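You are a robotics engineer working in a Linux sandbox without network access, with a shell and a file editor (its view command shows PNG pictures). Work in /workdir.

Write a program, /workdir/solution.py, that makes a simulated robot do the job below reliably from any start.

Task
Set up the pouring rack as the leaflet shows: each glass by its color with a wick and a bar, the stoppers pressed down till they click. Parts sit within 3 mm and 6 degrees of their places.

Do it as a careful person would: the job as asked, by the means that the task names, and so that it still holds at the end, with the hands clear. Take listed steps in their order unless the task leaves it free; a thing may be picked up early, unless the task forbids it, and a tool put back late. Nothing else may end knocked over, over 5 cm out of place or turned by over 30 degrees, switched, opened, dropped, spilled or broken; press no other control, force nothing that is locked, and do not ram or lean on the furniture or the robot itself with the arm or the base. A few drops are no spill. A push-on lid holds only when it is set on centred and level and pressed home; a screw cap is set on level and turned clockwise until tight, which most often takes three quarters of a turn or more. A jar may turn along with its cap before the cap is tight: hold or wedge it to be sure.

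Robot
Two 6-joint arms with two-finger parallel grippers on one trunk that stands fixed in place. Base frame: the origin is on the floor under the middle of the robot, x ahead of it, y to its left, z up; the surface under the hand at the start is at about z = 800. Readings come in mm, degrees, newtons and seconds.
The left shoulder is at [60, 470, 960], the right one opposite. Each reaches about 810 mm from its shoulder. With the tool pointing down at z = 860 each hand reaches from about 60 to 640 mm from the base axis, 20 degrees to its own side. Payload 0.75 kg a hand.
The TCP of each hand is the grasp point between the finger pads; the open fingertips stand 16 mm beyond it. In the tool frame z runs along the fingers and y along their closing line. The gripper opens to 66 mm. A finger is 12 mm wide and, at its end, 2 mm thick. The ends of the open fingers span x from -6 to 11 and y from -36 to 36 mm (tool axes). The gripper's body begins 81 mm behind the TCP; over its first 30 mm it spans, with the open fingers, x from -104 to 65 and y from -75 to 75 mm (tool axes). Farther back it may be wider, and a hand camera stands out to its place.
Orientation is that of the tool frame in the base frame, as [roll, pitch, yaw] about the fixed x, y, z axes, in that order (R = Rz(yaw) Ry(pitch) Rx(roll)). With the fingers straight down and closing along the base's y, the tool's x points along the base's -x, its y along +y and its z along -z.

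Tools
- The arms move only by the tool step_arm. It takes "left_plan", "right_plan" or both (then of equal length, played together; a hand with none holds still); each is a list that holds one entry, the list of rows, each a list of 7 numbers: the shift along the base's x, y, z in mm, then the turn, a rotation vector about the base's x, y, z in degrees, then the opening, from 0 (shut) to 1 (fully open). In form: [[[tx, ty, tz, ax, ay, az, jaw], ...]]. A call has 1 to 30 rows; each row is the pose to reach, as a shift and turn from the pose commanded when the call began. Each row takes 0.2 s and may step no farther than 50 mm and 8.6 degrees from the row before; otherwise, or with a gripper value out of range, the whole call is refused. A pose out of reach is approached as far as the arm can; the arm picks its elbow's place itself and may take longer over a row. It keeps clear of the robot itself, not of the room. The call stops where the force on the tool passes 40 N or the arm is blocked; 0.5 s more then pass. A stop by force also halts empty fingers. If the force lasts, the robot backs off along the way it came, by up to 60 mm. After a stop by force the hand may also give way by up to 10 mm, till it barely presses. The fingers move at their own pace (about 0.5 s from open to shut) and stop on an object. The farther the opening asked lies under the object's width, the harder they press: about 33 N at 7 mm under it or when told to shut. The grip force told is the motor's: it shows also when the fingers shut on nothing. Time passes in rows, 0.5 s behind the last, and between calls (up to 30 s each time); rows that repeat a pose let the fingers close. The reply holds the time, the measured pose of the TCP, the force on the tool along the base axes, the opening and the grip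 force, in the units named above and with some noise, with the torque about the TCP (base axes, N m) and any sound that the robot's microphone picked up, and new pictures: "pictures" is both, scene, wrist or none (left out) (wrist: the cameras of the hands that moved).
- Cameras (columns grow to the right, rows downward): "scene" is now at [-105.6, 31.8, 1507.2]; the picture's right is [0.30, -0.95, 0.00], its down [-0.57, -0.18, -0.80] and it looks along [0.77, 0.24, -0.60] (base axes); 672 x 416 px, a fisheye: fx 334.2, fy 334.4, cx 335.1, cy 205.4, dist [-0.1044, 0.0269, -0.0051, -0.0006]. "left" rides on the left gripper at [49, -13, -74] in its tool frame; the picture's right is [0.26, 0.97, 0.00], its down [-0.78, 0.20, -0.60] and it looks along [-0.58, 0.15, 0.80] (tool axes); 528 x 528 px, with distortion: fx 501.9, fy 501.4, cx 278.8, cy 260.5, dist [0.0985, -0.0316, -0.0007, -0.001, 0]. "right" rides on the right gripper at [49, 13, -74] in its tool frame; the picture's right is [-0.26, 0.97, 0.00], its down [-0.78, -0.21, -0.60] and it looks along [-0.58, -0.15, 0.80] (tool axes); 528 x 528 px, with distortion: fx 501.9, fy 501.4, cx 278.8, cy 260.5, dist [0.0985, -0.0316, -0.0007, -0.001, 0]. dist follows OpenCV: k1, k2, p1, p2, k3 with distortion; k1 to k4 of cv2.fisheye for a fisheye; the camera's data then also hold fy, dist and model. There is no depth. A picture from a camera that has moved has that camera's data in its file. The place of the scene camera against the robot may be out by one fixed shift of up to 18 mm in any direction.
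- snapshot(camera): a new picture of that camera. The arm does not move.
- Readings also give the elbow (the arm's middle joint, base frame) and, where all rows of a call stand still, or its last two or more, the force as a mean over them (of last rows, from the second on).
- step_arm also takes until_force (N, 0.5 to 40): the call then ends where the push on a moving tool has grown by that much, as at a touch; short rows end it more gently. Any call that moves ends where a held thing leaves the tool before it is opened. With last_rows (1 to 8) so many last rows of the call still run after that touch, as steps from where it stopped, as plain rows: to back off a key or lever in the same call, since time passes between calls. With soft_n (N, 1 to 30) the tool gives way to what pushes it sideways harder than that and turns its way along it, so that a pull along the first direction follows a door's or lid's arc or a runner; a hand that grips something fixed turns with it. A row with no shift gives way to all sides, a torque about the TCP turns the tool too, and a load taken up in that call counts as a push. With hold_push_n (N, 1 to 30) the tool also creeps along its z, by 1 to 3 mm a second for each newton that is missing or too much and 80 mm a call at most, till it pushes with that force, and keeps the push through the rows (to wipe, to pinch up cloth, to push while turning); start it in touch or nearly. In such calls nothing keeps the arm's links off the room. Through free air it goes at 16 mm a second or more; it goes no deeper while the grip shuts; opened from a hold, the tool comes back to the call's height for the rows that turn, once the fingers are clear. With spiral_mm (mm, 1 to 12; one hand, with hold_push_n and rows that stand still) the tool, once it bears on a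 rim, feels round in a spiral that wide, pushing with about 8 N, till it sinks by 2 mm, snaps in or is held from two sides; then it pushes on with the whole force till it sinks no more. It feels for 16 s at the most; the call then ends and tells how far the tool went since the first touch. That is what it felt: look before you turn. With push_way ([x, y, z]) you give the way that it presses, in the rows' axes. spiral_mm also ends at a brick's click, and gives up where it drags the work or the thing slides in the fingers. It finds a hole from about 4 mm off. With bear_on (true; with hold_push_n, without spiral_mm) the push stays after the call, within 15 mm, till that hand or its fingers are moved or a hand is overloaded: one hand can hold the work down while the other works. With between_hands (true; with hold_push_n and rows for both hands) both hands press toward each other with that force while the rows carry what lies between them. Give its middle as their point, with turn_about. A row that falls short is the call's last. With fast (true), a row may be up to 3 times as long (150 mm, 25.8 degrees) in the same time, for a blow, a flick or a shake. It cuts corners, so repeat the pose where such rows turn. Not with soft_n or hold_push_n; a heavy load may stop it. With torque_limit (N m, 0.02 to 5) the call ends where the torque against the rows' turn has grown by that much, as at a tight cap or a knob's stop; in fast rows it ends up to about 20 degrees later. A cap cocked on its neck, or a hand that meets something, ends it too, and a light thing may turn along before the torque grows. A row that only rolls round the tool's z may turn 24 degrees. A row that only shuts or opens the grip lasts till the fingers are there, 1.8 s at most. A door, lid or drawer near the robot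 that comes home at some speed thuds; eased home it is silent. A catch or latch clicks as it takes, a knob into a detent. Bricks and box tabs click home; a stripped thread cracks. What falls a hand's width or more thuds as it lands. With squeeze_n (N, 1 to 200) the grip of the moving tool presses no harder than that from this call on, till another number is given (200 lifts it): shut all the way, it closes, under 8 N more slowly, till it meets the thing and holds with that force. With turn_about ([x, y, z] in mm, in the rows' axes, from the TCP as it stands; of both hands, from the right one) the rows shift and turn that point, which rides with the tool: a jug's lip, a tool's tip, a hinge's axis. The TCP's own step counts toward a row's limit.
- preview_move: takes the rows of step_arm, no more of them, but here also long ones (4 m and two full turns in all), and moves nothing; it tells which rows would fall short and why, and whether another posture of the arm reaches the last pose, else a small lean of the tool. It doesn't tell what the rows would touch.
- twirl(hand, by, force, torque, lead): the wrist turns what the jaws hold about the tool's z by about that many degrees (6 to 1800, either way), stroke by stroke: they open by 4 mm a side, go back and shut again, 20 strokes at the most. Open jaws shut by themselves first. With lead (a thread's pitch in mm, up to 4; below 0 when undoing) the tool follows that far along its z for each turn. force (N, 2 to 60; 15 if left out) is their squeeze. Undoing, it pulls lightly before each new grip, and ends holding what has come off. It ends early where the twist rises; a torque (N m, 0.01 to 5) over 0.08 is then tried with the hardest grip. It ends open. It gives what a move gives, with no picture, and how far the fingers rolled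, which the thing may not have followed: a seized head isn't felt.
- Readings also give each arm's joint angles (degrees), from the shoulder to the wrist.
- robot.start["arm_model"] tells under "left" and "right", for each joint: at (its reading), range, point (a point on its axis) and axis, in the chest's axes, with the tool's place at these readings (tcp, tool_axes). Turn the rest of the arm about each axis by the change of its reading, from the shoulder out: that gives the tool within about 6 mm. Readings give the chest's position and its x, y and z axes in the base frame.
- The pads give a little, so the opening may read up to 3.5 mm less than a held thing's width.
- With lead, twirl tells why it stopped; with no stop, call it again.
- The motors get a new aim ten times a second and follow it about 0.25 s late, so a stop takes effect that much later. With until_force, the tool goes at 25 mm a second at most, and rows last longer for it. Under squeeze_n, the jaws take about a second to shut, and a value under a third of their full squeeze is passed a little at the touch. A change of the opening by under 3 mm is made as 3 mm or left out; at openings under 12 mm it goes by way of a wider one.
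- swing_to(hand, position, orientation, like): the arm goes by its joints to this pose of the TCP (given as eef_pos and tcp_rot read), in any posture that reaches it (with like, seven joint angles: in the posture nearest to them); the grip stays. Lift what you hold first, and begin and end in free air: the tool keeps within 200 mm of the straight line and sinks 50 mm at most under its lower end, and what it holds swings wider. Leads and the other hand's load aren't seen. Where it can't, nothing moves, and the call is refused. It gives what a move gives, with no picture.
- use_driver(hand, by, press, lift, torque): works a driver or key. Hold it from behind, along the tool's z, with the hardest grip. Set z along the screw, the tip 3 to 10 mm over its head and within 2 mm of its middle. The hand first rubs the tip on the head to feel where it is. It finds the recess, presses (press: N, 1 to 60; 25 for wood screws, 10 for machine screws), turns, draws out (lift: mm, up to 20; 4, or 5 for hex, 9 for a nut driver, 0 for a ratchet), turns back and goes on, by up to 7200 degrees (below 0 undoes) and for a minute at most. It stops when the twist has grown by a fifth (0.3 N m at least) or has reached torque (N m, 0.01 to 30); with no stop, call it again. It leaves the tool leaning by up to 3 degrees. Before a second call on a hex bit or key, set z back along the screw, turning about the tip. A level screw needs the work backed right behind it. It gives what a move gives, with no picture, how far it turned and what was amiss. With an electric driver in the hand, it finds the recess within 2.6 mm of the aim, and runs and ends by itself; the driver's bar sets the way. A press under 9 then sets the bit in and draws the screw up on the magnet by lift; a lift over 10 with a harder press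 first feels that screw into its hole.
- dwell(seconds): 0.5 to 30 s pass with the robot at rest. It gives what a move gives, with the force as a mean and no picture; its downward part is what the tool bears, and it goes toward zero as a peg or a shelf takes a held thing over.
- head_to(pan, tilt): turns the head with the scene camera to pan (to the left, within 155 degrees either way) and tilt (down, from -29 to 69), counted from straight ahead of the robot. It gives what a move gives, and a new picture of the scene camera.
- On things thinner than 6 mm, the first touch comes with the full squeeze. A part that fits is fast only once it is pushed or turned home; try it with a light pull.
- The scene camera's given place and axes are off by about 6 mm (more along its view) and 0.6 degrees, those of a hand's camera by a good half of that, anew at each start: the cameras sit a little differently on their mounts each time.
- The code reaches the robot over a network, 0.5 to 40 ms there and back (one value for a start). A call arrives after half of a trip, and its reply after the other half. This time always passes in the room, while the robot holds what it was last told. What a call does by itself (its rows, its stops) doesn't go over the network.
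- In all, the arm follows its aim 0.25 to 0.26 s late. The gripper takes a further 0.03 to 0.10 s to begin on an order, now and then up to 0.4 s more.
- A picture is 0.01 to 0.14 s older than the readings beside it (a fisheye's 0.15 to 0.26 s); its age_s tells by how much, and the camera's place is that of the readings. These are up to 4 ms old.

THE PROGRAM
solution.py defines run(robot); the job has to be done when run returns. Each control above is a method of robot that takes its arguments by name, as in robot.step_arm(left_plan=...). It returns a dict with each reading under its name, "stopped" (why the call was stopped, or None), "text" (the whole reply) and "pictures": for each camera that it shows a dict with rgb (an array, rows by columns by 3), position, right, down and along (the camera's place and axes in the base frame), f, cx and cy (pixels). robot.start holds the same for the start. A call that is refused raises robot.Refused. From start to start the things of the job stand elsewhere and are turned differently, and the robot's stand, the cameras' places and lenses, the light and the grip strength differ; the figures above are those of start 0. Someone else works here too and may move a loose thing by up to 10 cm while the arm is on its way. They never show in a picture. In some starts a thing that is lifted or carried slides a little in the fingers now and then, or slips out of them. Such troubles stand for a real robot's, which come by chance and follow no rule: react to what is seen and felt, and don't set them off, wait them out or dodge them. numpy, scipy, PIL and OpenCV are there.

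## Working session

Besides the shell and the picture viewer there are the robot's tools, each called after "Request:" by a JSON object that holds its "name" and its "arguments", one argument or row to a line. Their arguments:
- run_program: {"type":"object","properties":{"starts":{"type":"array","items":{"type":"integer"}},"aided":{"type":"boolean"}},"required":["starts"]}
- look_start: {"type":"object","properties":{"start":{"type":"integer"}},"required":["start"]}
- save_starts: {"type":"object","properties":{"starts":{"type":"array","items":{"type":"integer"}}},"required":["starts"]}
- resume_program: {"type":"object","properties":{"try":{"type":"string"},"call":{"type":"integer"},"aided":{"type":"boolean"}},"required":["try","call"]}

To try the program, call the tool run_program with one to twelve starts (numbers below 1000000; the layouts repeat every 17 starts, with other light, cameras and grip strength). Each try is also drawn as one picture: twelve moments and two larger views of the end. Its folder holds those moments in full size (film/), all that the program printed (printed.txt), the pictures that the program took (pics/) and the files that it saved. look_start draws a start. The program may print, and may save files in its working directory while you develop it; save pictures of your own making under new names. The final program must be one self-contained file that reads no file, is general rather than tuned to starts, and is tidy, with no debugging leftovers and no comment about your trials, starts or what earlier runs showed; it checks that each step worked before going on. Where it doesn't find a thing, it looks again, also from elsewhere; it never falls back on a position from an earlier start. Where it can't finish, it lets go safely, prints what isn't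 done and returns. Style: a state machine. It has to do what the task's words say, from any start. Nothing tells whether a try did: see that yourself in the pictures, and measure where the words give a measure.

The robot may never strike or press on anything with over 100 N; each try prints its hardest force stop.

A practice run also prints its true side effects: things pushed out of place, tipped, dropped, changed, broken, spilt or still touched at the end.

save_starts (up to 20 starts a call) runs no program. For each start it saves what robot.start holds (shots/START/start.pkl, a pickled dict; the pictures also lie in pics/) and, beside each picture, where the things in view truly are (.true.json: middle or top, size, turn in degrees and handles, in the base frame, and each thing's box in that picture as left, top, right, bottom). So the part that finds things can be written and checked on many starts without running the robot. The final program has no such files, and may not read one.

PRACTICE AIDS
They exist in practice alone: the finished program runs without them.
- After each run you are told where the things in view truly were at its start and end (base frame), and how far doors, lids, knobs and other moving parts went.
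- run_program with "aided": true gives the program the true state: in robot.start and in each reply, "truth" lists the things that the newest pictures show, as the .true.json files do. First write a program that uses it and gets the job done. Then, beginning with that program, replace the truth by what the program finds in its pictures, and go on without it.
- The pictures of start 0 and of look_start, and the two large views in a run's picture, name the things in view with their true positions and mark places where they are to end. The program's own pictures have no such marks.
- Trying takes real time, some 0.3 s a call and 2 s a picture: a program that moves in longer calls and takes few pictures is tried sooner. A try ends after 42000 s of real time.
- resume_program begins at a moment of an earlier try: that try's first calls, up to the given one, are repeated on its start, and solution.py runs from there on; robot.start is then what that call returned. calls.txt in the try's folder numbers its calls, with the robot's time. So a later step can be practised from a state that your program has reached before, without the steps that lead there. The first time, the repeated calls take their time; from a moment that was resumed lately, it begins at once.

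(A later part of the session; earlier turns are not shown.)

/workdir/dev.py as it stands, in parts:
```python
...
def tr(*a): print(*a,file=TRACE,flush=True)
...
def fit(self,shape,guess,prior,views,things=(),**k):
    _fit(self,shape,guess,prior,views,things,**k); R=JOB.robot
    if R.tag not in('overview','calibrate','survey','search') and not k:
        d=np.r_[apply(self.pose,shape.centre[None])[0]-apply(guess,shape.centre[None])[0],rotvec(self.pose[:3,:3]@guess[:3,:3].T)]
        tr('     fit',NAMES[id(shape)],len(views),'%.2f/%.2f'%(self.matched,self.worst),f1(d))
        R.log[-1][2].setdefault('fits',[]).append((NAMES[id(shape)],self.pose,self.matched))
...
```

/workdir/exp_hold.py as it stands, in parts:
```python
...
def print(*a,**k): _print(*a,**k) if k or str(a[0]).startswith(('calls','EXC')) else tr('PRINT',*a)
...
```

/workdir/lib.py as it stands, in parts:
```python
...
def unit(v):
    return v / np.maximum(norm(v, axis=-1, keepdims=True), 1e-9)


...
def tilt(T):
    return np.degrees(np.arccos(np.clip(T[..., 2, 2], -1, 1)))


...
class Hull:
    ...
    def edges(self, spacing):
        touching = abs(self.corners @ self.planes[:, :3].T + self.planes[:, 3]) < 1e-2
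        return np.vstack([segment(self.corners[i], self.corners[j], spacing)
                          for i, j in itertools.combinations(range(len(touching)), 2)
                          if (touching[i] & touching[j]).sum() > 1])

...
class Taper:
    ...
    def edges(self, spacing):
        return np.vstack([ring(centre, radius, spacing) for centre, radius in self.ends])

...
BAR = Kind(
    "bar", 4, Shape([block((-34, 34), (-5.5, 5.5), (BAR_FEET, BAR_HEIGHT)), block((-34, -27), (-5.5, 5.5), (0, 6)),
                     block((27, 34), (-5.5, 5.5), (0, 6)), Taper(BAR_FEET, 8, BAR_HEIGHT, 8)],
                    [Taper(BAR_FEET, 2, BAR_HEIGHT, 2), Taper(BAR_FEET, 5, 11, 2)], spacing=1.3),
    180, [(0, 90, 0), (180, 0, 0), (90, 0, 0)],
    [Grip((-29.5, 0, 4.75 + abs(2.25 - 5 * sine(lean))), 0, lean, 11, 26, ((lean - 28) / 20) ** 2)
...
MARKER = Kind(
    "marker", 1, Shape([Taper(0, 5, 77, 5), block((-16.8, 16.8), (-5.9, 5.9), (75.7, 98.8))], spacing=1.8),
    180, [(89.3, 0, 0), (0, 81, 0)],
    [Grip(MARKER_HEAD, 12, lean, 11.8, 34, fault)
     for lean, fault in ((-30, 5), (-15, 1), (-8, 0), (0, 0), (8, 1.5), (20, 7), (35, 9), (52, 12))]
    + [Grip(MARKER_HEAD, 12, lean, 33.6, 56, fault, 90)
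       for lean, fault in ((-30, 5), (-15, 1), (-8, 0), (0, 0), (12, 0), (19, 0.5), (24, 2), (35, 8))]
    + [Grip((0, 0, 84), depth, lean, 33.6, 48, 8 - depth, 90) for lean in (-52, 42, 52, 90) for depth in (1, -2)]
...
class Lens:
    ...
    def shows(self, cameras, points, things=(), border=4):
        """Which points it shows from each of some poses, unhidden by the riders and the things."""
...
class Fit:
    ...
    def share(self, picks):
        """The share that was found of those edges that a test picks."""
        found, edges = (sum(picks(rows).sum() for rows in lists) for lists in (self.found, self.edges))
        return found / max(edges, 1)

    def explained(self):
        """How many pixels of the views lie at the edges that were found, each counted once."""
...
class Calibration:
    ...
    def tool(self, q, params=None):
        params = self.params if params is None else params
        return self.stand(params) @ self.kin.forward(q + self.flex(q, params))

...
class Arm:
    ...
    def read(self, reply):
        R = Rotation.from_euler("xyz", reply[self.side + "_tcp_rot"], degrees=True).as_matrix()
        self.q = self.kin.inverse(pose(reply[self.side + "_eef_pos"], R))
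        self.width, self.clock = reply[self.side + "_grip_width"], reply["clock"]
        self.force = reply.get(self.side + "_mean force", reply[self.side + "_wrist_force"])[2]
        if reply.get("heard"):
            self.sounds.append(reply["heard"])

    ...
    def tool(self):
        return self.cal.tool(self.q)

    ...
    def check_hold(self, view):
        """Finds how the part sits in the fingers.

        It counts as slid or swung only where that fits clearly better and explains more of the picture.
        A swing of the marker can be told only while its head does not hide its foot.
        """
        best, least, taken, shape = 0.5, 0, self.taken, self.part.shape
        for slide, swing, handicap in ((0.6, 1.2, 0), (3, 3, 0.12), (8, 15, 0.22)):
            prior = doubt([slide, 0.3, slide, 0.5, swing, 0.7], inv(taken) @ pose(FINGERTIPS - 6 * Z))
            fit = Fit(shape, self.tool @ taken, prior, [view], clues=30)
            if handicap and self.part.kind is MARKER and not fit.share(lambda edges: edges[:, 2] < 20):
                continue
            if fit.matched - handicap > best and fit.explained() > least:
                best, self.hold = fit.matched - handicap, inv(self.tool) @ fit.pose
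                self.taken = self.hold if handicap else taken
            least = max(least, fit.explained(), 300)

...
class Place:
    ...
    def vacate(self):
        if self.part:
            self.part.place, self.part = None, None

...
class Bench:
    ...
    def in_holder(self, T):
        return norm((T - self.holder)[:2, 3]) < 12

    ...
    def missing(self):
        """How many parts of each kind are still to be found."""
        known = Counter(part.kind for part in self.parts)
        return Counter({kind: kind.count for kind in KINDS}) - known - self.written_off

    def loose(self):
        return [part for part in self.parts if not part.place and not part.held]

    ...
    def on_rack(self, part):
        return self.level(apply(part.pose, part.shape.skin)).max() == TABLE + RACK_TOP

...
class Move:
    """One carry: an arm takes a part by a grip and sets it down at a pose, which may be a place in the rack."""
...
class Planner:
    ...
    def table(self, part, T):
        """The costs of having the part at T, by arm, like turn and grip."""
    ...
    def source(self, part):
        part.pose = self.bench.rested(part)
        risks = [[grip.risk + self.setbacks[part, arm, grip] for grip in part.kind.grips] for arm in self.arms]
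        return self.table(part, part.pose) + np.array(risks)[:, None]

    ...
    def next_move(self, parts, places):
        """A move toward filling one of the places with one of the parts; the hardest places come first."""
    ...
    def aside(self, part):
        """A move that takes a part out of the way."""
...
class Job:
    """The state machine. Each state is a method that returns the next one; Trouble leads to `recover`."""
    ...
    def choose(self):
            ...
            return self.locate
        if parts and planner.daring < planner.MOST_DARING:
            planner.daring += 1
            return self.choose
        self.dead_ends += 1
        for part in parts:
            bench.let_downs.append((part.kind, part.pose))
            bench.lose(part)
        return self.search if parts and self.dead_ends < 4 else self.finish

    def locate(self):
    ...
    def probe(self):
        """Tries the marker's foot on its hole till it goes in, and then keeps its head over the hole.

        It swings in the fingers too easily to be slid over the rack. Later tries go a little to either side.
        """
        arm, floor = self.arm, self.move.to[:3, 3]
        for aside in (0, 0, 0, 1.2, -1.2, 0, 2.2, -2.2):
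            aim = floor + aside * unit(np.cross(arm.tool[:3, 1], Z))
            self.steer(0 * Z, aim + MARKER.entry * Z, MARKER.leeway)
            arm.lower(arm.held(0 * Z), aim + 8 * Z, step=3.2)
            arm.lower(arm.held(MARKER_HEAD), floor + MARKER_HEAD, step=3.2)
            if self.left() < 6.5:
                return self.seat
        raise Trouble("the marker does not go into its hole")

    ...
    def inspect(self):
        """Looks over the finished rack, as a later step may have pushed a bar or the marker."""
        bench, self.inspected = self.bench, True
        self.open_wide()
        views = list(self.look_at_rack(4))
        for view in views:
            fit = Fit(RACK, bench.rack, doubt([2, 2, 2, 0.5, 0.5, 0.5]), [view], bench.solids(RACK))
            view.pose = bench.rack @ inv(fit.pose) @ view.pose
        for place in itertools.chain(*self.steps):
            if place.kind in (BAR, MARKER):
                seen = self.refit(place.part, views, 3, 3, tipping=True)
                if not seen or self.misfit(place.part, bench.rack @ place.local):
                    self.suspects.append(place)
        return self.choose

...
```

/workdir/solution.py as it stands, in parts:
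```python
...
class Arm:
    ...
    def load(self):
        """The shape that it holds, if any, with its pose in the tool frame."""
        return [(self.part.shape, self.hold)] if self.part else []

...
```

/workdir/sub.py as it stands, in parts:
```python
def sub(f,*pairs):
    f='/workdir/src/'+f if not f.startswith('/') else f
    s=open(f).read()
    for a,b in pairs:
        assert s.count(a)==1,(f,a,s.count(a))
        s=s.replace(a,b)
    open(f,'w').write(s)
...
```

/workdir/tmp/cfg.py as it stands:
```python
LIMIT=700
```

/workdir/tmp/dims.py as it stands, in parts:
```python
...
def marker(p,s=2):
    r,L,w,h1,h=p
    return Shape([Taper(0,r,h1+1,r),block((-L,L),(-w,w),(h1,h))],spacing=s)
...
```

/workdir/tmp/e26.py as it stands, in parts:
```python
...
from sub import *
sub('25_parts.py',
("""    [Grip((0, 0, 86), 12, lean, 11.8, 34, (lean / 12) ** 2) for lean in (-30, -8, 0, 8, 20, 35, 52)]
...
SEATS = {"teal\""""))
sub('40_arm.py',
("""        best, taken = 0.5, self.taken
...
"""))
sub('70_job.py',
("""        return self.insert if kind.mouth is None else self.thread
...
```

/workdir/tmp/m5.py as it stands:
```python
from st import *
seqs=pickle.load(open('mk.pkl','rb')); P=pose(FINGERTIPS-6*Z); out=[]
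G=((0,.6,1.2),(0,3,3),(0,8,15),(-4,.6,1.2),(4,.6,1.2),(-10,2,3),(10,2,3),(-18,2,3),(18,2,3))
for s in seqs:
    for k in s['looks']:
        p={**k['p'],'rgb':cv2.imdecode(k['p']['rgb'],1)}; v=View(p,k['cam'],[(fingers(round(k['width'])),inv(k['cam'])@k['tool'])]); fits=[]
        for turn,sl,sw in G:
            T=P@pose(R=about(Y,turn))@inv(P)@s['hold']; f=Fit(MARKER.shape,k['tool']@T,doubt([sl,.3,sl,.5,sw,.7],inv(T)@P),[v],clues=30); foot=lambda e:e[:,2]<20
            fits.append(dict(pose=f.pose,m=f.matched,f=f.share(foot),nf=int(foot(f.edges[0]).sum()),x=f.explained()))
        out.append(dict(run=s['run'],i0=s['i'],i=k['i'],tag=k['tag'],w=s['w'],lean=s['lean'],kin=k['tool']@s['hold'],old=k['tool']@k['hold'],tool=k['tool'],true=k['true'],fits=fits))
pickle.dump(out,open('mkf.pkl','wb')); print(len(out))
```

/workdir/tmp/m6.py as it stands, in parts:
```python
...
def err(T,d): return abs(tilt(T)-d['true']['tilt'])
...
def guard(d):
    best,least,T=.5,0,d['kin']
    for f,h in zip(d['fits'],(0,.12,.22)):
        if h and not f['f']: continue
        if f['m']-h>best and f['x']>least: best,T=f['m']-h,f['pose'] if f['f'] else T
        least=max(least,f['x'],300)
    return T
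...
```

```bash
cd /workdir/tmp && export OMP_NUM_THREADS=1 OPENBLAS_NUM_THREADS=1 && cat > m7.py <<'E'
exec(open('m6.py').read().split("R={")[0])
for d in D:
    if err(guard(d),d)>2.4 or err(d['old'],d)>2.7 and d['w']==12: print(d['run'],d['i0'],d['i'],d['tag'],d['w'],d['lean'],'true',d['true']['tilt'],'kin %.1f logged %.1f guard %.1f'%(tilt(d['kin']),tilt(d['old']),tilt(guard(d))),' '.join('|%.0f m%.2f f%.1f/%d x%d'%(tilt(f['pose']),f['m'],f['f'],f['nf'],f['x']) for f in d['fits'][:3]))
E
python3 m7.py
```

```text
1280
048_start143 240 245 carry 12 8 true 1 kin 15.3 logged 0.4 guard 15.3 |15 m0.33 f0.6/31 x1086 |14 m0.37 f0.5/31 x1070 |11 m0.51 f0.7/31 x1568
048_start146 671 674 carry 34 52 true 3 kin 0.6 logged 1.0 guard 0.6 |1 m0.65 f0.0/0 x2728 |3 m0.89 f0.0/0 x3875 |3 m0.89 f0.0/0 x3908
048_start146 671 676 carry 34 52 true 3 kin 0.5 logged 0.5 guard 0.5 |0 m0.77 f0.0/0 x2699 |5 m0.93 f0.0/0 x4067 |6 m0.93 f0.0/0 x4070
048_start146 671 682 carry 34 52 true 3 kin 0.4 logged 0.1 guard 0.4 |0 m0.70 f0.0/0 x2445 |1 m0.85 f0.0/0 x3530 |6 m0.90 f0.0/0 x4058
048_start147 850 857 insert 34 24 true 3 kin 1.9 logged 0.1 guard 0.1 |0 m0.98 f1.0/1 x2212 |0 m0.96 f1.0/1 x2192 |0 m0.98 f1.0/1 x2202
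049_start165 441 582 probe 12 15 true 0 kin 2.9 logged 0.1 guard 2.5 |2 m0.57 f0.4/9 x1597 |0 m0.93 f0.0/0 x2900 |1 m0.94 f0.0/0 x2947
049_start165 441 604 probe 12 15 true 0 kin 2.8 logged 0.3 guard 2.4 |2 m0.57 f0.4/9 x1546 |0 m0.93 f0.0/0 x2950 |1 m0.93 f0.0/0 x2902
049_start165 441 643 probe 12 15 true 3 kin 1.4 logged 0.1 guard 1.0 |1 m0.57 f0.3/6 x1535 |2 m0.78 f0.0/0 x2451 |3 m0.94 f0.0/0 x2969
049_start165 441 655 recover 12 15 true 4 kin 1.4 logged 0.3 guard 1.0 |1 m0.52 f0.4/7 x1460 |2 m0.77 f0.0/0 x2377 |4 m0.93 f0.0/0 x2880
049_start165 441 659 carry 12 15 true 4 kin 1.4 logged 0.2 guard 0.9 |1 m0.56 f0.4/5 x1496 |2 m0.77 f0.0/0 x2334 |4 m0.94 f0.0/0 x2865
049_start165 441 665 probe 12 15 true 4 kin 1.5 logged 0.1 guard 1.2 |1 m0.52 f0.4/7 x1404 |1 m0.76 f0.0/0 x2307 |4 m0.90 f0.0/0 x2850
049_start165 441 673 probe 12 15 true 4 kin 1.9 logged 0.5 guard 1.4 |1 m0.55 f0.4/7 x1507 |2 m0.80 f0.0/0 x2431 |4 m0.94 f0.0/0 x2926
049_start165 441 681 probe 12 15 true 4 kin 2.2 logged 0.9 guard 1.8 |2 m0.56 f0.3/6 x1545 |2 m0.79 f0.0/0 x2371 |4 m0.94 f0.0/0 x2970
049_start165 441 689 probe 12 15 true 4 kin 1.9 logged 0.5 guard 1.4 |1 m0.53 f0.4/5 x1402 |2 m0.80 f0.0/0 x2417 |4 m0.93 f0.0/0 x2907
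049_start165 441 694 probe 12 15 true 4 kin 1.4 logged 0.3 guard 1.1 |1 m0.54 f0.4/7 x1484 |2 m0.80 f0.0/0 x2413 |5 m0.94 f0.0/0 x2944
049_start165 441 703 probe 12 15 true 4 kin 2.0 logged 0.5 guard 1.4 |1 m0.56 f0.3/3 x1537 |2 m0.77 f0.0/0 x2344 |4 m0.92 f0.0/0 x2889
049_start165 441 711 probe 12 15 true 4 kin 2.2 logged 0.6 guard 1.6 |2 m0.55 f0.4/5 x1505 |2 m0.73 f0.0/0 x2292 |5 m0.94 f0.0/0 x2949
049_start165 441 720 probe 12 15 true 5 kin 2.3 logged 0.7 guard 1.7 |2 m0.54 f0.3/3 x1427 |2 m0.80 f0.0/0 x2371 |5 m0.96 f0.0/0 x2848
049_start165 441 728 probe 12 15 true 5 kin 2.1 logged 0.5 guard 1.6 |2 m0.55 f0.3/3 x1506 |2 m0.75 f0.0/0 x2321 |5 m0.90 f0.0/0 x2772
049_start165 441 732 recover 12 15 true 6 kin 1.5 logged 0.1 guard 1.3 |1 m0.53 f0.3/3 x1645 |3 m0.74 f0.0/0 x2265 |6 m0.89 f0.0/0 x2704
049_start165 441 734 carry 12 15 true 5 kin 1.9 logged 0.5 guard 1.5 |2 m0.55 f0.4/7 x1686 |3 m0.78 f0.0/0 x2363 |6 m0.94 f0.0/0 x2890
049_start165 441 736 carry 12 15 true 6 kin 0.9 logged 0.6 guard 0.6 |1 m0.53 f0.3/3 x1439 |3 m0.78 f0.0/0 x2358 |6 m0.95 f0.0/0 x2878
049_start165 441 742 probe 12 15 true 5 kin 1.7 logged 0.2 guard 1.1 |1 m0.53 f0.4/5 x1480 |3 m0.76 f0.0/0 x2280 |6 m0.91 f0.0/0 x2728
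049_start165 441 750 probe 12 15 true 6 kin 2.2 logged 0.5 guard 1.5 |2 m0.56 f0.4/5 x1663 |3 m0.72 f0.0/0 x2179 |6 m0.89 f0.0/0 x2789
049_start165 441 755 probe 12 15 true 6 kin 1.3 logged 0.4 guard 1.0 |1 m0.55 f0.2/4 x1531 |3 m0.78 f0.0/0 x2332 |7 m0.92 f0.0/0 x2853
049_start165 441 763 probe 12 15 true 6 kin 2.3 logged 0.6 guard 2.3 |2 m0.58 f0.2/4 x1621 |3 m0.73 f0.0/0 x2240 |6 m0.90 f0.0/0 x2859
049_start165 441 772 probe 12 15 true 6 kin 2.5 logged 0.9 guard 1.8 |2 m0.51 f0.4/5 x1319 |3 m0.70 f0.0/0 x2114 |6 m0.88 f0.0/0 x2701
049_start165 441 777 probe 12 15 true 6 kin 1.6 logged 0.1 guard 1.7 |2 m0.54 f0.3/6 x1604 |3 m0.74 f0.0/0 x2214 |7 m0.94 f0.0/0 x2805
049_start165 441 785 probe 12 15 true 6 kin 2.2 logged 0.7 guard 2.1 |2 m0.55 f0.4/5 x1587 |3 m0.71 f0.0/0 x2202 |7 m0.90 f0.0/0 x2867
049_start165 441 793 probe 12 15 true 7 kin 2.1 logged 0.6 guard 1.8 |2 m0.57 f0.3/3 x1618 |4 m0.72 f0.0/0 x2166 |7 m0.88 f0.0/0 x2680
049_start165 441 798 probe 12 15 true 7 kin 1.4 logged 0.3 guard 1.5 |1 m0.57 f0.2/4 x1627 |4 m0.72 f0.0/0 x2148 |7 m0.91 f0.0/0 x2720
049_start165 441 806 probe 12 15 true 7 kin 2.2 logged 0.7 guard 2.0 |2 m0.56 f0.3/3 x1628 |3 m0.72 f0.0/0 x2154 |7 m0.91 f0.0/0 x2728
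049_start165 441 814 probe 12 15 true 7 kin 1.9 logged 0.2 guard 1.8 |2 m0.59 f0.4/5 x1721 |4 m0.78 f0.0/0 x2316 |7 m0.92 f0.0/0 x2732
049_start165 441 824 insert 12 15 true 7 kin 2.1 logged 0.3 guard 1.8 |2 m0.58 f0.5/6 x1650 |4 m0.75 f0.0/0 x2187 |7 m0.94 f0.0/0 x2782
```

```bash
cd /workdir/tmp && export OMP_NUM_THREADS=1 OPENBLAS_NUM_THREADS=1 && sed -e 's/for turn,sl,sw in G:/for turn,sl,sw in G[:3]:/' -e 's/x=f.explained())/x=f.explained(),s=f.share(lambda e:e[:,2]<72),ns=int((f.edges[0][:,2]<72).sum()))/' -e 's/mkf.pkl/mkg.pkl/' m5.py > m8.py && python3 m8.py && cat > m9.py <<'E'
src=open('m6.py').read().replace('mkf','mkg'); exec(src.split("R={")[0])
def guard2(test):
    def rule(d):
        best,least,T=.5,0,d['kin']
        for f,h in zip(d['fits'],(0,.12,.22)):
            if h and not test(f): continue
            if f['m']-h>best and f['x']>least: best,T=f['m']-h,f['pose'] if test(f) else T
            least=max(least,f['x'],300)
        return T
    return rule
R={'kin':lambda d:d['kin'],'old':old,'guard':guard,'stick>0':guard2(lambda f:f['s']>0)}
for n in (1,2,3,5): R[f'stick n>{n}']=guard2(lambda f,n=n:f['s']*f['ns']>n+.01)
exec('groups='+src.split('groups=')[1])
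for d in D:
    T=R['stick n>2'](d)
    if err(T,d)>2.0: print(d['run'],d['i0'],d['i'],d['tag'],d['w'],d['lean'],'true',d['true']['tilt'],'kin %.1f logged %.1f new %.1f'%(tilt(d['kin']),tilt(d['old']),tilt(T)),' '.join('|%.0f m%.2f s%.1f/%d x%d'%(tilt(f['pose']),f['m'],f['s'],f['ns'],f['x']) for f in d['fits'][:3]))
E
python3 m9.py
```

```text
1280
1280
                                         w12 <=15(422)    w12 20-35(170)       w12 52( 39)      w34<=15(363)       w34 19(111)    w34 24-35( 61)       w34>40(114)
kin                                    1.20  49  24       0.66   1   0       0.50   0   0       0.68   3   0       1.15  15   2       0.80   0   0       1.21  14   6    
old                                    1.09  36  22       0.67   4   0       0.48   0   0       0.55   0   0       0.52   0   0       1.43  14   8       0.89   8   1    
guard                                  1.09  36  22       0.65   1   0       0.50   0   0       0.55   0   0       0.52   0   0       0.89   1   1       0.89   8   0    
stick>0                                0.58   2   1       1.05  11   8       0.50   0   0       0.55   0   0       0.52   0   0       0.88   1   1       0.92  10   0    
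stick n>1                              0.58   2   1       1.05  11   8       0.50   0   0       0.55   0   0       0.52   0   0       0.79   0   0       0.92  10   0    
stick n>2                              0.58   2   1       1.04  11   8       0.50   0   0       0.55   0   0       0.52   0   0       0.79   0   0       0.92  10   0    
stick n>3                              0.58   2   1       1.04  11   8       0.50   0   0       0.55   0   0       0.52   0   0       0.79   0   0       0.92  10   0    
stick n>5                              0.58   2   1       1.04  11   8       0.50   0   0       0.55   0   0       0.53   0   0       0.79   0   0       0.92  10   0    
043_start102 669 669 pick 34 52 true 90 kin 89.9 logged 89.8 new 92.3 |90 m0.70 s1.0/29 x3071 |92 m0.90 s1.0/29 x3110 |92 m0.89 s1.0/29 x3046
044_start135 843 855 seat 34 52 true 1 kin 1.1 logged 0.9 new 3.5 |1 m0.32 s0.6/27 x1286 |4 m0.94 s0.8/21 x3042 |4 m0.96 s0.9/21 x3149
048_start143 132 159 probe 12 30 true 0 kin 1.3 logged 0.3 new 2.3 |0 m0.62 s0.9/38 x1829 |2 m0.87 s0.9/37 x2695 |5 m0.87 s0.9/34 x2649
048_start143 132 164 probe 12 30 true 1 kin 1.0 logged 0.4 new 5.2 |0 m0.61 s0.9/39 x1808 |2 m0.73 s0.9/37 x2111 |5 m0.90 s0.9/35 x2731
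048_start143 132 180 probe 12 30 true 2 kin 1.1 logged 0.1 new 8.0 |0 m0.53 s0.7/37 x1613 |2 m0.65 s0.9/36 x1816 |8 m0.79 s0.8/34 x2543
048_start143 132 188 probe 12 30 true 1 kin 1.7 logged 0.5 new 4.7 |1 m0.47 s0.6/38 x1451 |2 m0.63 s0.9/36 x1771 |5 m0.79 s0.9/34 x2293
048_start143 132 196 probe 12 30 true 1 kin 1.6 logged 0.7 new 4.9 |1 m0.51 s0.6/37 x1556 |2 m0.64 s0.9/35 x1806 |5 m0.83 s0.9/34 x2416
048_start143 132 210 carry 12 30 true 2 kin 1.5 logged 0.3 new 7.8 |0 m0.53 s0.7/37 x1583 |2 m0.57 s0.8/36 x1683 |8 m0.83 s0.8/32 x2546
048_start143 132 212 carry 12 30 true 2 kin 1.2 logged 0.2 new 5.7 |0 m0.46 s0.6/37 x1398 |2 m0.65 s0.8/36 x1977 |6 m0.80 s0.8/34 x2326
048_start143 132 218 probe 12 30 true 2 kin 1.4 logged 0.3 new 6.0 |0 m0.51 s0.6/38 x1600 |2 m0.63 s0.9/36 x1824 |6 m0.80 s0.9/33 x2344
048_start143 240 245 carry 12 8 true 1 kin 15.3 logged 0.4 new 15.3 |15 m0.33 s0.4/73 x1086 |14 m0.37 s0.5/73 x1070 |11 m0.51 s0.6/74 x1568
048_start146 671 676 carry 34 52 true 3 kin 0.5 logged 0.5 new 5.3 |0 m0.77 s1.0/25 x2699 |5 m0.93 s1.0/27 x4067 |6 m0.93 s1.0/27 x4070
048_start146 671 678 recover 34 52 true 3 kin 0.8 logged 0.8 new 5.2 |1 m0.67 s0.6/25 x2241 |5 m0.90 s0.9/27 x4015 |5 m0.89 s0.9/27 x3933
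048_start146 671 680 carry 34 52 true 3 kin 0.8 logged 0.5 new 0.5 |0 m0.54 s0.6/25 x1850 |1 m0.88 s0.8/25 x3321 |3 m0.88 s1.0/25 x3837
048_start146 671 690 insert 34 52 true 3 kin 0.7 logged 0.3 new 0.3 |0 m0.77 s0.6/25 x2584 |2 m0.80 s1.0/25 x3444 |3 m0.73 s0.9/25 x3178
048_start147 510 510 pick 12 30 true 1 kin 1.3 logged 1.1 new 4.0 |1 m0.52 s0.7/29 x1494 |4 m0.81 s1.0/28 x2180 |6 m0.81 s1.0/27 x2195
```

```bash
cd /workdir/tmp && export OMP_NUM_THREADS=1 OPENBLAS_NUM_THREADS=1 && sed -e 's/for turn,sl,sw in G:/for turn,sl,sw in G[:3]:/' -e 's/x=f.explained())/x=f.explained(),z=np.concatenate([e[:,2] for e in f.found]+[[99]]))/' -e 's/mkf.pkl/mkg.pkl/' m5.py > m8.py && python3 m8.py && python3 - <<'E'
s=open('m9.py').read().split("R={'kin'")[0]
exec(s)
R={'old':old,'guard':guard}
for z in (20,26,32,38,44):
    for n in (0,1): R[f'z<{z} n>{n}']=guard2(lambda f,n=n,z=z:(f['z']<z).sum()>n)
exec('groups='+src.split('groups=')[1])
E
```

```text
1280
1280
                                         w12 <=15(422)    w12 20-35(170)       w12 52( 39)      w34<=15(363)       w34 19(111)    w34 24-35( 61)       w34>40(114)
old                                    1.09  36  22       0.67   4   0       0.48   0   0       0.55   0   0       0.52   0   0       1.43  14   8       0.89   8   1    
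guard                                  1.09  36  22       0.65   1   0       0.50   0   0       0.55   0   0       0.52   0   0       0.89   1   1       0.89   8   0    
z<20 n>0                               1.09  36  22       0.65   1   0       0.50   0   0       0.55   0   0       0.52   0   0       0.89   1   1       0.89   8   0    
z<20 n>1                               1.09  36  22       0.65   1   0       0.50   0   0       0.55   0   0       0.53   0   0       0.81   0   0       0.89   8   0    
z<26 n>0                               1.04  29  20       0.65   1   0       0.50   0   0       0.55   0   0       0.52   0   0       0.89   1   1       0.89   8   0    
z<26 n>1                               1.06  30  22       0.65   1   0       0.50   0   0       0.55   0   0       0.53   0   0       0.81   0   0       0.89   8   0    
z<32 n>0                               0.60   3   2       0.66   1   0       0.50   0   0       0.55   0   0       0.52   0   0       0.89   1   1       0.89   8   0    
z<32 n>1                               0.81  16  12       0.66   1   0       0.50   0   0       0.55   0   0       0.53   0   0       0.81   0   0       0.89   8   0    
z<38 n>0                               0.58   2   1       0.91   9   4       0.50   0   0       0.55   0   0       0.52   0   0       0.88   1   1       0.89   8   0    
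z<38 n>1                               0.58   2   1       0.76   4   1       0.50   0   0       0.55   0   0       0.53   0   0       0.79   0   0       0.89   8   0    
z<44 n>0                               0.58   2   1       1.05  11   8       0.50   0   0       0.55   0   0       0.52   0   0       0.88   1   1       0.89   8   0    
z<44 n>1                               0.58   2   1       1.05  11   8       0.50   0   0       0.55   0   0       0.52   0   0       0.79   0   0       0.89   8   0    
```

```bash
cd /workdir && export OMP_NUM_THREADS=1 OPENBLAS_NUM_THREADS=1 && (cd tmp && python3 - <<'E'
s=open('m9.py').read().split("R={'kin'")[0]
exec(s)
R={}
for z in (33,34,35,36):
    R[f'z<{z} n>1']=guard2(lambda f,z=z:(f['z']<z).sum()>1)
exec('groups='+src.split('groups=')[1])
E
) && python3 - <<'E'
from sub import *
sub('40_arm.py',
("        A swing of the marker can be told only while its head does not hide its foot.\n",
 "        How the marker hangs can be told only where the lower part of its stick shows.\n"),
("""            if handicap and self.part.kind is MARKER and not fit.share(lambda edges: edges[:, 2] < 20):
                continue
            if fit.matched - handicap > best and fit.explained() > least:
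                best, self.hold = fit.matched - handicap, inv(self.tool) @ fit.pose
""","""            blind = self.part.kind is MARKER and sum((edges[:, 2] < 35).sum() for edges in fit.found) < 2
            if blind and handicap:
                continue
            if fit.matched - handicap > best and fit.explained() > least:
                best, self.hold = fit.matched - handicap, self.hold if blind else inv(self.tool) @ fit.pose
"""))
sub('25_parts.py',("(19, 0.5), (24, 2), (35, 8))]","(19, 0.5), (24, 3.5), (35, 8))]"))
sub('70_job.py',
("        It swings in the fingers too easily to be slid over the rack. Later tries go a little to either side.\n",
 "        It swings in the fingers too easily to be slid over the rack. Later tries go ever farther to either side.\n"),
("            aim = floor + aside * unit(np.cross(arm.tool[:3, 1], Z))\n","            aim = floor + aside * (1 + self.move.attempts) * unit(np.cross(arm.tool[:3, 1], Z))\n"),
("        return self.search if parts and self.dead_ends < 4 else self.finish\n",
 "        return self.search if parts and self.dead_ends < 4 else self.finish if self.inspected else self.inspect\n"),
('        """Looks over the finished rack, as a later step may have pushed a bar or the marker."""','        """Looks over the rack at the end, as a later step may have pushed a bar or the marker."""'),
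("            if place.kind in (BAR, MARKER):\n","            if place.part and place.kind in (BAR, MARKER):\n"))
E
cat > exp_lean.py <<'E'
# dev: the marker goes between the holder and the rack, by the grips that hide its foot
RNG=np.random.default_rng(); Job.TIME_LIMIT=9000; _print=print
def print(*a,**k): _print(*a,**k) if k or str(a[0]).startswith(('calls','EXC')) else tr('PRINT',*a)
def mk(): return ([(x['centre'],x['tilt']) for x in JOB.robot.log[-1][2].get('truth',[]) if 'marker' in x['name']] or [None])[0]
def choose(self):
    b,pl=self.bench,self.planner; self.move=None; self.troubles=0; self.robot.tag='choose'; place=self.steps[-1][0]
    if len(self.robot.log)>LIMIT: return None
    if b.missing(): return self.search
    b.lost.clear(); done=bool(place.part); place.vacate(); ms=[p for p in b.loose() if p.kind is MARKER]
    if not ms: return None
    m=ms[0]; where='rack' if b.on_rack(m) and tilt(m.pose)<25 else 'holder' if b.in_holder(m.pose) else 'lying' if tilt(m.pose)>25 else 'flat'
    tr('AT',where,len(self.robot.log),'done' if done else '','tilt %.0f'%tilt(m.pose),mk())
    pl.setbacks.clear(); S=pl.source(m); S[0]+=20
    bias=np.array([0 if g is MARKER.grips[14] else 12 for g in MARKER.grips])
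    if where!='lying':
        T=b.rack@place.local; tot=S+pl.table(m,T).min(1)[:,None]+bias
        a,t,g=np.unravel_index(tot.argmin(),tot.shape)
        if np.isfinite(tot.min()) and not (where=='rack' and RNG.random()<.5): self.move=Move(self.arms[a],m,MARKER.grips[g],MARKER.turns[t],T,place)
    self.move=self.move or (pl.aside(m) if where=='rack' else pl.next_move([m],[place]))
    if not self.move: tr('NO MOVE')
    return self.locate if self.move else None
choose.__name__='choose'; Job.choose=choose
E
echo "LIMIT=520" > tmp/cfg.py; python3 build.py rec.py dev.py tmp/cfg.py exp_lean.py && python3 -c "
from lib import *
g=MARKER.grips[14]; print(g.width,180-tilt(g.pose),g.fault)"; cat tmp/hs.sh
```

```text
1280
                                         w12 <=15(422)    w12 20-35(170)       w12 52( 39)      w34<=15(363)       w34 19(111)    w34 24-35( 61)       w34>40(114)
z<33 n>1                               0.60   3   2       0.65   1   0       0.50   0   0       0.55   0   0       0.53   0   0       0.81   0   0       0.89   8   0    
z<34 n>1                               0.58   2   1       0.64   1   0       0.50   0   0       0.55   0   0       0.53   0   0       0.81   0   0       0.89   8   0    
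z<35 n>1                               0.58   2   1       0.64   1   0       0.50   0   0       0.55   0   0       0.53   0   0       0.81   0   0       0.89   8   0    
z<36 n>1                               0.58   2   1       0.67   3   0       0.50   0   0       0.55   0   0       0.53   0   0       0.81   0   0       0.89   8   0    
33.6 23.99999999999997 3.5
for r in "$@"; do echo "== $r"; grep -E '^(AT|TOPPLE|TROUBLE|NO MOVE|search)' $r/trace.txt | sed -E 's/\(\[[^]]*\], ([0-9]+)\)/true \1/; s/^AT //; s/tilt /t/' | cut -c1-70 | tr '\n' '|'; echo; done
```

Request:
{"name": "run_program", "arguments": {
  "starts": [3422,68,209,221],
  "aided": true
}}

```text
start 3422: the program ran to its end; ended at 551 s after 364 calls; force stops 0; side effects: none; picture: runs/055_start3422/film.png
truly, at the start (base frame, mm): pouring rack middle [430.0, 20.0, 814.0], turned -90.0 degrees; pink votive glass middle [513.0, 178.0, 841.0], turned -47.0 degrees; votive wick middle [371.0, 427.0, 857.0], turned -87.0 degrees; wick bar middle [460.0, -176.0, 814.0], turned -9.0 degrees; teal votive glass middle [486.0, 447.0, 841.0], turned -152.0 degrees; votive wick middle [376.0, 349.0, 857.0], turned -87.0 degrees; wick bar middle [453.0, -221.0, 814.0], turned -172.0 degrees; yellow votive glass middle [462.0, 280.0, 841.0], turned 151.0 degrees; votive wick middle [380.0, 271.0, 857.0], turned -87.0 degrees; wick bar middle [479.0, -293.0, 814.0], turned -3.0 degrees; purple votive glass middle [470.0, 354.0, 841.0], turned -87.0 degrees; votive wick middle [384.0, 193.0, 857.0], turned -87.0 degrees; wick bar middle [474.0, -367.0, 814.0], turned 163.0 degrees; scent marker middle [484.0, -106.0, 849.0], turned 124.0 degrees; wick stopper middle [329.0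, -101.0, 807.0], turned 36.0 degrees; wick stopper middle [335.0, -226.0, 815.0], turned 131.0 degrees
truly, at the end (base frame, mm): pouring rack middle [430.0, 20.0, 814.0], turned -90.0 degrees; pink votive glass middle [513.0, 178.0, 841.0], turned -47.0 degrees; votive wick middle [371.0, 427.0, 857.0], turned -87.0 degrees; wick bar middle [460.0, -176.0, 814.0], turned -9.0 degrees; teal votive glass middle [486.0, 447.0, 841.0], turned -152.0 degrees; votive wick middle [376.0, 349.0, 857.0], turned -87.0 degrees; wick bar middle [453.0, -221.0, 814.0], turned -172.0 degrees; yellow votive glass middle [462.0, 280.0, 841.0], turned 151.0 degrees; votive wick middle [380.0, 271.0, 857.0], turned -87.0 degrees; wick bar middle [479.0, -293.0, 814.0], turned -3.0 degrees; purple votive glass middle [470.0, 354.0, 841.0], turned -87.0 degrees; votive wick middle [384.0, 193.0, 857.0], turned -87.0 degrees; wick bar middle [474.0, -367.0, 814.0], turned 163.0 degrees; scent marker middle [458.0, 19.0, 834.0], turned 88.0 degrees; wick stopper middle [329.0, -101.0, 807.0], turned 36.0 degrees; wick stopper middle [376.0, -391.0, 815.0], turned -137.0 degrees
calls 365 cpu 106 MB 181

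start 68: the program ran to its end; ended at 1048 s after 748 calls; force stops 0; side effects: none; picture: runs/055_start68/film.png
truly, at the start (base frame, mm): pouring rack middle [412.0, 20.0, 814.0], turned -94.0 degrees; pink votive glass middle [501.0, 218.0, 841.0], turned -75.0 degrees; votive wick middle [371.0, 444.0, 857.0], turned -89.0 degrees; wick bar middle [448.0, -131.0, 811.0], turned -94.0 degrees; teal votive glass middle [503.0, 462.0, 841.0], turned 114.0 degrees; votive wick middle [372.0, 366.0, 857.0], turned -89.0 degrees; wick bar middle [475.0, -205.0, 814.0], turned 0.0 degrees; yellow votive glass middle [468.0, 289.0, 841.0], turned -89.0 degrees; votive wick middle [373.0, 288.0, 857.0], turned -89.0 degrees; wick bar middle [530.0, -283.0, 814.0], turned -95.0 degrees; purple votive glass middle [501.0, 365.0, 841.0], turned -116.0 degrees; votive wick middle [374.0, 210.0, 857.0], turned -89.0 degrees; wick bar middle [489.0, -362.0, 814.0], turned -18.0 degrees; scent marker middle [411.0, -228.0, 857.0], turned 51.0 degrees; wick stopper middle [394.0, -164.0, 815.0], turned 47.0 degrees; bar board middle [430.0, -270.0, 810.0], turned -90.0 degrees
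truly, at the end (base frame, mm): pouring rack middle [412.0, 20.0, 814.0], turned -94.0 degrees; pink votive glass middle [501.0, 218.0, 841.0], turned -75.0 degrees; votive wick middle [371.0, 444.0, 857.0], turned -89.0 degrees; wick bar middle [448.0, -131.0, 811.0], turned -94.0 degrees; teal votive glass middle [503.0, 462.0, 841.0], turned 114.0 degrees; votive wick middle [372.0, 366.0, 857.0], turned -89.0 degrees; wick bar middle [474.0, -206.0, 814.0], turned 0.0 degrees; yellow votive glass middle [468.0, 289.0, 841.0], turned -89.0 degrees; votive wick middle [373.0, 288.0, 857.0], turned -89.0 degrees; purple votive glass middle [501.0, 365.0, 841.0], turned -116.0 degrees; votive wick middle [374.0, 210.0, 857.0], turned -89.0 degrees; scent marker middle [431.0, 18.0, 834.0], turned 86.0 degrees; self-inking stamp middle [600.0, 170.0, 835.0], turned -90.0 degrees; bar board middle [428.0, -270.0, 810.0], turned -91.0 degrees; rubber stamp middle [600.0, 250.0, 834.0], turned -90.0 degrees; glass board middle [423.0, 328.0, 804.0], turned -89.0 degrees
calls 749 cpu 58 MB 190

start 209: the program ran to its end; ended at 738 s after 497 calls; force stops 0; side effects: none; picture: runs/055_start209/film.png
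truly, at the start (base frame, mm): pouring rack middle [430.0, 20.0, 814.0], turned -90.0 degrees; pink votive glass middle [513.0, 178.0, 841.0], turned -47.0 degrees; votive wick middle [371.0, 427.0, 857.0], turned -87.0 degrees; wick bar middle [460.0, -175.0, 814.0], turned -9.0 degrees; teal votive glass middle [486.0, 448.0, 841.0], turned -152.0 degrees; votive wick middle [375.0, 349.0, 857.0], turned -87.0 degrees; wick bar middle [454.0, -221.0, 814.0], turned -172.0 degrees; yellow votive glass middle [461.0, 280.0, 841.0], turned 151.0 degrees; votive wick middle [380.0, 271.0, 857.0], turned -87.0 degrees; wick bar middle [479.0, -292.0, 814.0], turned -3.0 degrees; purple votive glass middle [470.0, 354.0, 841.0], turned -87.0 degrees; votive wick middle [384.0, 193.0, 857.0], turned -87.0 degrees; wick bar middle [474.0, -367.0, 814.0], turned 163.0 degrees; scent marker middle [484.0, -106.0, 849.0], turned 124.0 degrees; wick stopper middle [335.0, -226.0, 815.0], turned 131.0 degrees; wick stopper middle [366.0, -304.0, 815.0], turned -140.0 degrees
truly, at the end (base frame, mm): pouring rack middle [430.0, 20.0, 814.0], turned -90.0 degrees; pink votive glass middle [513.0, 178.0, 841.0], turned -47.0 degrees; votive wick middle [371.0, 427.0, 857.0], turned -87.0 degrees; wick bar middle [459.0, -176.0, 814.0], turned -9.0 degrees; teal votive glass middle [486.0, 448.0, 841.0], turned -152.0 degrees; votive wick middle [375.0, 349.0, 857.0], turned -87.0 degrees; wick bar middle [453.0, -222.0, 814.0], turned -173.0 degrees; yellow votive glass middle [461.0, 280.0, 841.0], turned 151.0 degrees; votive wick middle [380.0, 271.0, 857.0], turned -87.0 degrees; wick bar middle [478.0, -293.0, 814.0], turned -3.0 degrees; purple votive glass middle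 [470.0, 354.0, 841.0], turned -87.0 degrees; votive wick middle [384.0, 193.0, 857.0], turned -87.0 degrees; wick bar middle [473.0, -368.0, 814.0], turned 163.0 degrees; scent marker middle [452.0, 20.0, 834.0], turned -92.0 degrees; wick stopper middle [329.0, -101.0, 807.0], turned 36.0 degrees; wick stopper middle [374.0, -391.0, 815.0], turned -137.0 degrees
calls 498 cpu 100 MB 183

start 221: the program ran to its end; ended at 789 s after 531 calls; force stops 0; side effects: none; picture: runs/055_start221/film.png
truly, at the start (base frame, mm): pouring rack middle [412.0, 20.0, 814.0], turned -94.0 degrees; pink votive glass middle [501.0, 218.0, 841.0], turned -75.0 degrees; votive wick middle [371.0, 444.0, 857.0], turned -89.0 degrees; wick bar middle [448.0, -131.0, 811.0], turned -94.0 degrees; teal votive glass middle [503.0, 462.0, 841.0], turned 114.0 degrees; votive wick middle [372.0, 366.0, 857.0], turned -89.0 degrees; wick bar middle [475.0, -205.0, 814.0], turned 0.0 degrees; yellow votive glass middle [468.0, 289.0, 841.0], turned -89.0 degrees; votive wick middle [373.0, 288.0, 857.0], turned -89.0 degrees; wick bar middle [530.0, -283.0, 814.0], turned -95.0 degrees; purple votive glass middle [501.0, 365.0, 841.0], turned -116.0 degrees; votive wick middle [374.0, 210.0, 857.0], turned -89.0 degrees; wick bar middle [489.0, -362.0, 814.0], turned -18.0 degrees; scent marker middle [411.0, -228.0, 857.0], turned 51.0 degrees; wick stopper middle [394.0, -164.0, 815.0], turned 47.0 degrees; wick stopper middle [362.0, -270.0, 815.0], turned -132.0 degrees
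truly, at the end (base frame, mm): pouring rack middle [412.0, 20.0, 814.0], turned -94.0 degrees; pink votive glass middle [501.0, 218.0, 841.0], turned -75.0 degrees; votive wick middle [371.0, 444.0, 857.0], turned -89.0 degrees; wick bar middle [448.0, -131.0, 811.0], turned -94.0 degrees; teal votive glass middle [503.0, 462.0, 841.0], turned 114.0 degrees; votive wick middle [372.0, 366.0, 857.0], turned -89.0 degrees; wick bar middle [474.0, -206.0, 814.0], turned 0.0 degrees; yellow votive glass middle [468.0, 289.0, 841.0], turned -89.0 degrees; votive wick middle [373.0, 288.0, 857.0], turned -89.0 degrees; purple votive glass middle [501.0, 365.0, 841.0], turned -116.0 degrees; votive wick middle [374.0, 210.0, 857.0], turned -89.0 degrees; scent marker middle [412.0, 17.0, 866.0], turned 87.0 degrees; open ink pad middle [605.0, 60.0, 807.0], turned -90.0 degrees; self-inking stamp middle [600.0, 170.0, 835.0], turned -90.0 degrees; bar board middle [429.0, -270.0, 810.0], turned -90.0 degrees; rubber stamp middle [600.0, 250.0, 834.0], turned -90.0 degrees
calls 532 cpu 49 MB 184
```

```bash
cd /workdir && cp tmp/final_050.py solution.py; export OMP_NUM_THREADS=1 OPENBLAS_NUM_THREADS=1; bash tmp/hs.sh runs/055*; cd tmp; cat > m10.py <<'E'
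from st import *
for run in sys.argv[1:]:
    L=load(run); print('==',run); s=''; prev=None
    for i,(n,kw,r,t) in enumerate(L):
        if 'cam' not in r: continue
        tr=[x for x in r.get('truth',[]) if 'marker' in x['name']]
        if r.get('held')=='marker':
            if t=='pick': print(s); s=f"@{i} w{r['width']:.0f} L{180-tilt(r['tool']):.0f}:"
            H=r['tool']@r['hold']; s+=f" {t[0]}{tilt(H):.1f}/{tr[0]['tilt'] if tr else '?'}"
        elif t=='verify' and tr: s+=f" V{tr[0]['tilt']}"
    print(s)
E
python3 m10.py 055_start3422 055_start68 055_start209 055_start221
```

```text
== runs/055_start209
flat 120  t0 true 0|rack 187 done t0 true 0|holder 256  t0 true 1|rack 299 done t0 true 0|TROUBLE probe 410 the marker does not go into its hole|TROUBLE verify 476 the marker is not seen in its place|search@477|lying 498  t90 true 89|NO MOVE|
== runs/055_start221
flat 117  t1 true 0|rack 185 done t0 true 0|holder 261  t0 true 1|rack 302 done t0 true 0|holder 336  t0 true 0|rack 376 done t2 true 1|rack 418 done t0 true 1|rack 457 done t0 true 0|holder 490  t1 true 0|TROUBLE verify 530 the marker is off by 2.5 mm and 3.7 degrees|
== runs/055_start3422
flat 114  t0 true 0|rack 172 done t1 true 1|TROUBLE probe 267 the marker does not go into its hole|TROUBLE verify 344 the marker is not seen in its place|search@345|lying 365  t90 true 89|NO MOVE|
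== runs/055_start68
flat 117  t0 true 0|rack 212 done t1 true 1|holder 246  t1 true 1|rack 288 done t1 true 0|TROUBLE verify 333 the marker is off by 3.0 mm and 3.4 degrees|rack 335  t3 true 3|holder 372  t1 true 0|rack 418 done t1 true 0|holder 451  t0 true 0|rack 491 done t1 true 1|TROUBLE probe 626 the marker does not go into its hole|TROUBLE probe 722 the marker does not go into its hole|TROUBLE verify 747 the marker is not seen in its place|
== 055_start3422

@128 w33 L24: p0.2/1 c0.2/1 c0.4/1 p0.7/1 p0.1/1 p0.6/0 p0.6/1 V1 V1
@185 w33 L28: p4.7/2 c0.5/3 c0.3/3 p0.7/3 p0.2/4 p0.3/4 p0.4/5 p0.1/7 p0.7/8 p0.3/9 p0.6/10 p0.0/10 p0.4/11 r0.2/13 c0.5/12 c0.2/12 p0.2/12 p0.3/12 p0.4/14 p0.7/14 p0.6/14 p0.1/14 p0.7/14 p0.1/14 p0.2/15 s1.0/20 V89 V89
== 055_start68

@130 w33 L24: p2.9/1 c0.2/3 c0.4/3 p0.5/3 p0.5/1 p0.3/0 p0.7/1 p0.4/0 p0.1/1 p0.9/0 p0.3/1 p0.3/1 V1 V1
@226 w11 L15: p0.9/1 c1.3/2 c0.4/2 p0.6/2
@260 w33 L23: p0.8/1 c0.2/0 c0.2/0 p0.3/0 V0 V0
@301 w33 L24: p0.4/2 c0.7/1 c0.3/1 p0.8/2 p0.3/1 p0.2/1 V3 V3
@348 w11 L17: p1.7/3 c1.0/2 c0.8/2 p0.2/1 p0.6/1
@391 w33 L24: p0.5/1 c0.1/1 c0.2/1 p0.4/1 V0 V0
@432 w11 L30: p0.6/1 c0.2/1 c0.5/1 p0.1/1
@465 w33 L23: p0.6/1 c0.1/1 c0.2/1 p0.4/1 V1 V1
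@504 w33 L26: p2.6/1 c0.7/2 c0.3/2 p0.3/2 p0.1/2 p0.1/4 p0.1/5 p0.1/5 p0.4/5 p2.8/5 p0.2/3 p0.2/5 p0.2/4 p0.3/6 p0.4/7 p0.5/6 p0.2/8 p0.3/8 p0.5/8 p0.2/8 p0.3/8 p0.1/8 r0.6/9 c0.1/8 c0.0/8 p0.3/8 p0.4/9 p0.2/10 p0.3/10 p0.2/10 p0.2/10 p0.2/12 p0.4/16 p0.2/16 p0.5/19 p0.5/19 p0.1/19 r0.3/22 c0.2/21 c0.2/21 p0.2/21 s0.7/24 V89 V89
== 055_start209

@136 w33 L23: p0.9/0 c0.5/1 c0.2/1 p0.7/1 p0.7/1 p0.5/1 p0.3/1 p0.3/0 V0 V0
@200 w11 L29: p0.7/1 c0.4/2 c0.1/1 p0.3/1 p0.3/2 p0.8/1 p0.7/1 p0.3/0 p0.6/1
@270 w33 L23: p1.4/1 c0.7/1 c0.3/1 p0.2/1 V0 V0
@316 w33 L25: p2.0/1 c0.4/3 c0.5/2 p0.2/3 p0.5/3 p0.3/4 p0.0/6 p0.7/7 p0.4/6 p0.3/7 p0.2/7 p0.2/10 p0.2/12 p0.7/12 p0.5/11 p0.1/12 r0.1/14 c0.1/14 c0.4/14 p0.4/14 p0.2/14 p0.4/14 p0.3/15 p0.5/16 p0.2/19 s0.9/24 V89 V89
== 055_start221

@130 w33 L24: p2.4/1 c0.3/3 c0.3/3 p0.4/3 p0.2/2 p0.8/1 p0.8/2 p0.5/1 V0 V0
@199 w11 L14: p1.0/1 c0.5/2 c0.1/1 p0.5/1 p0.2/2 p0.3/1 p0.1/2 p0.3/2 p0.1/2 p0.0/2
@275 w33 L23: p1.2/1 c0.9/1 c0.4/1 p0.3/1 V0 V0
@316 w11 L29: p0.6/1 c0.2/1 c0.7/1 p0.2/2
@350 w33 L23: p0.8/1 c0.3/1 c0.2/1 p0.5/1 V1 V1
@389 w33 L26: p1.7/1 c0.0/1 c0.1/1 p0.3/1 p0.1/1 V1 V1
@435 w33 L24: p0.4/1 c1.0/1 c0.6/1 p0.1/0 V0 V0
@471 w11 L14: p0.8/1 c0.7/1 c0.6/1 p0.5/1
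@505 w33 L24: p0.6/1 c0.2/1 c0.2/1 p0.5/0 V3 V3
```

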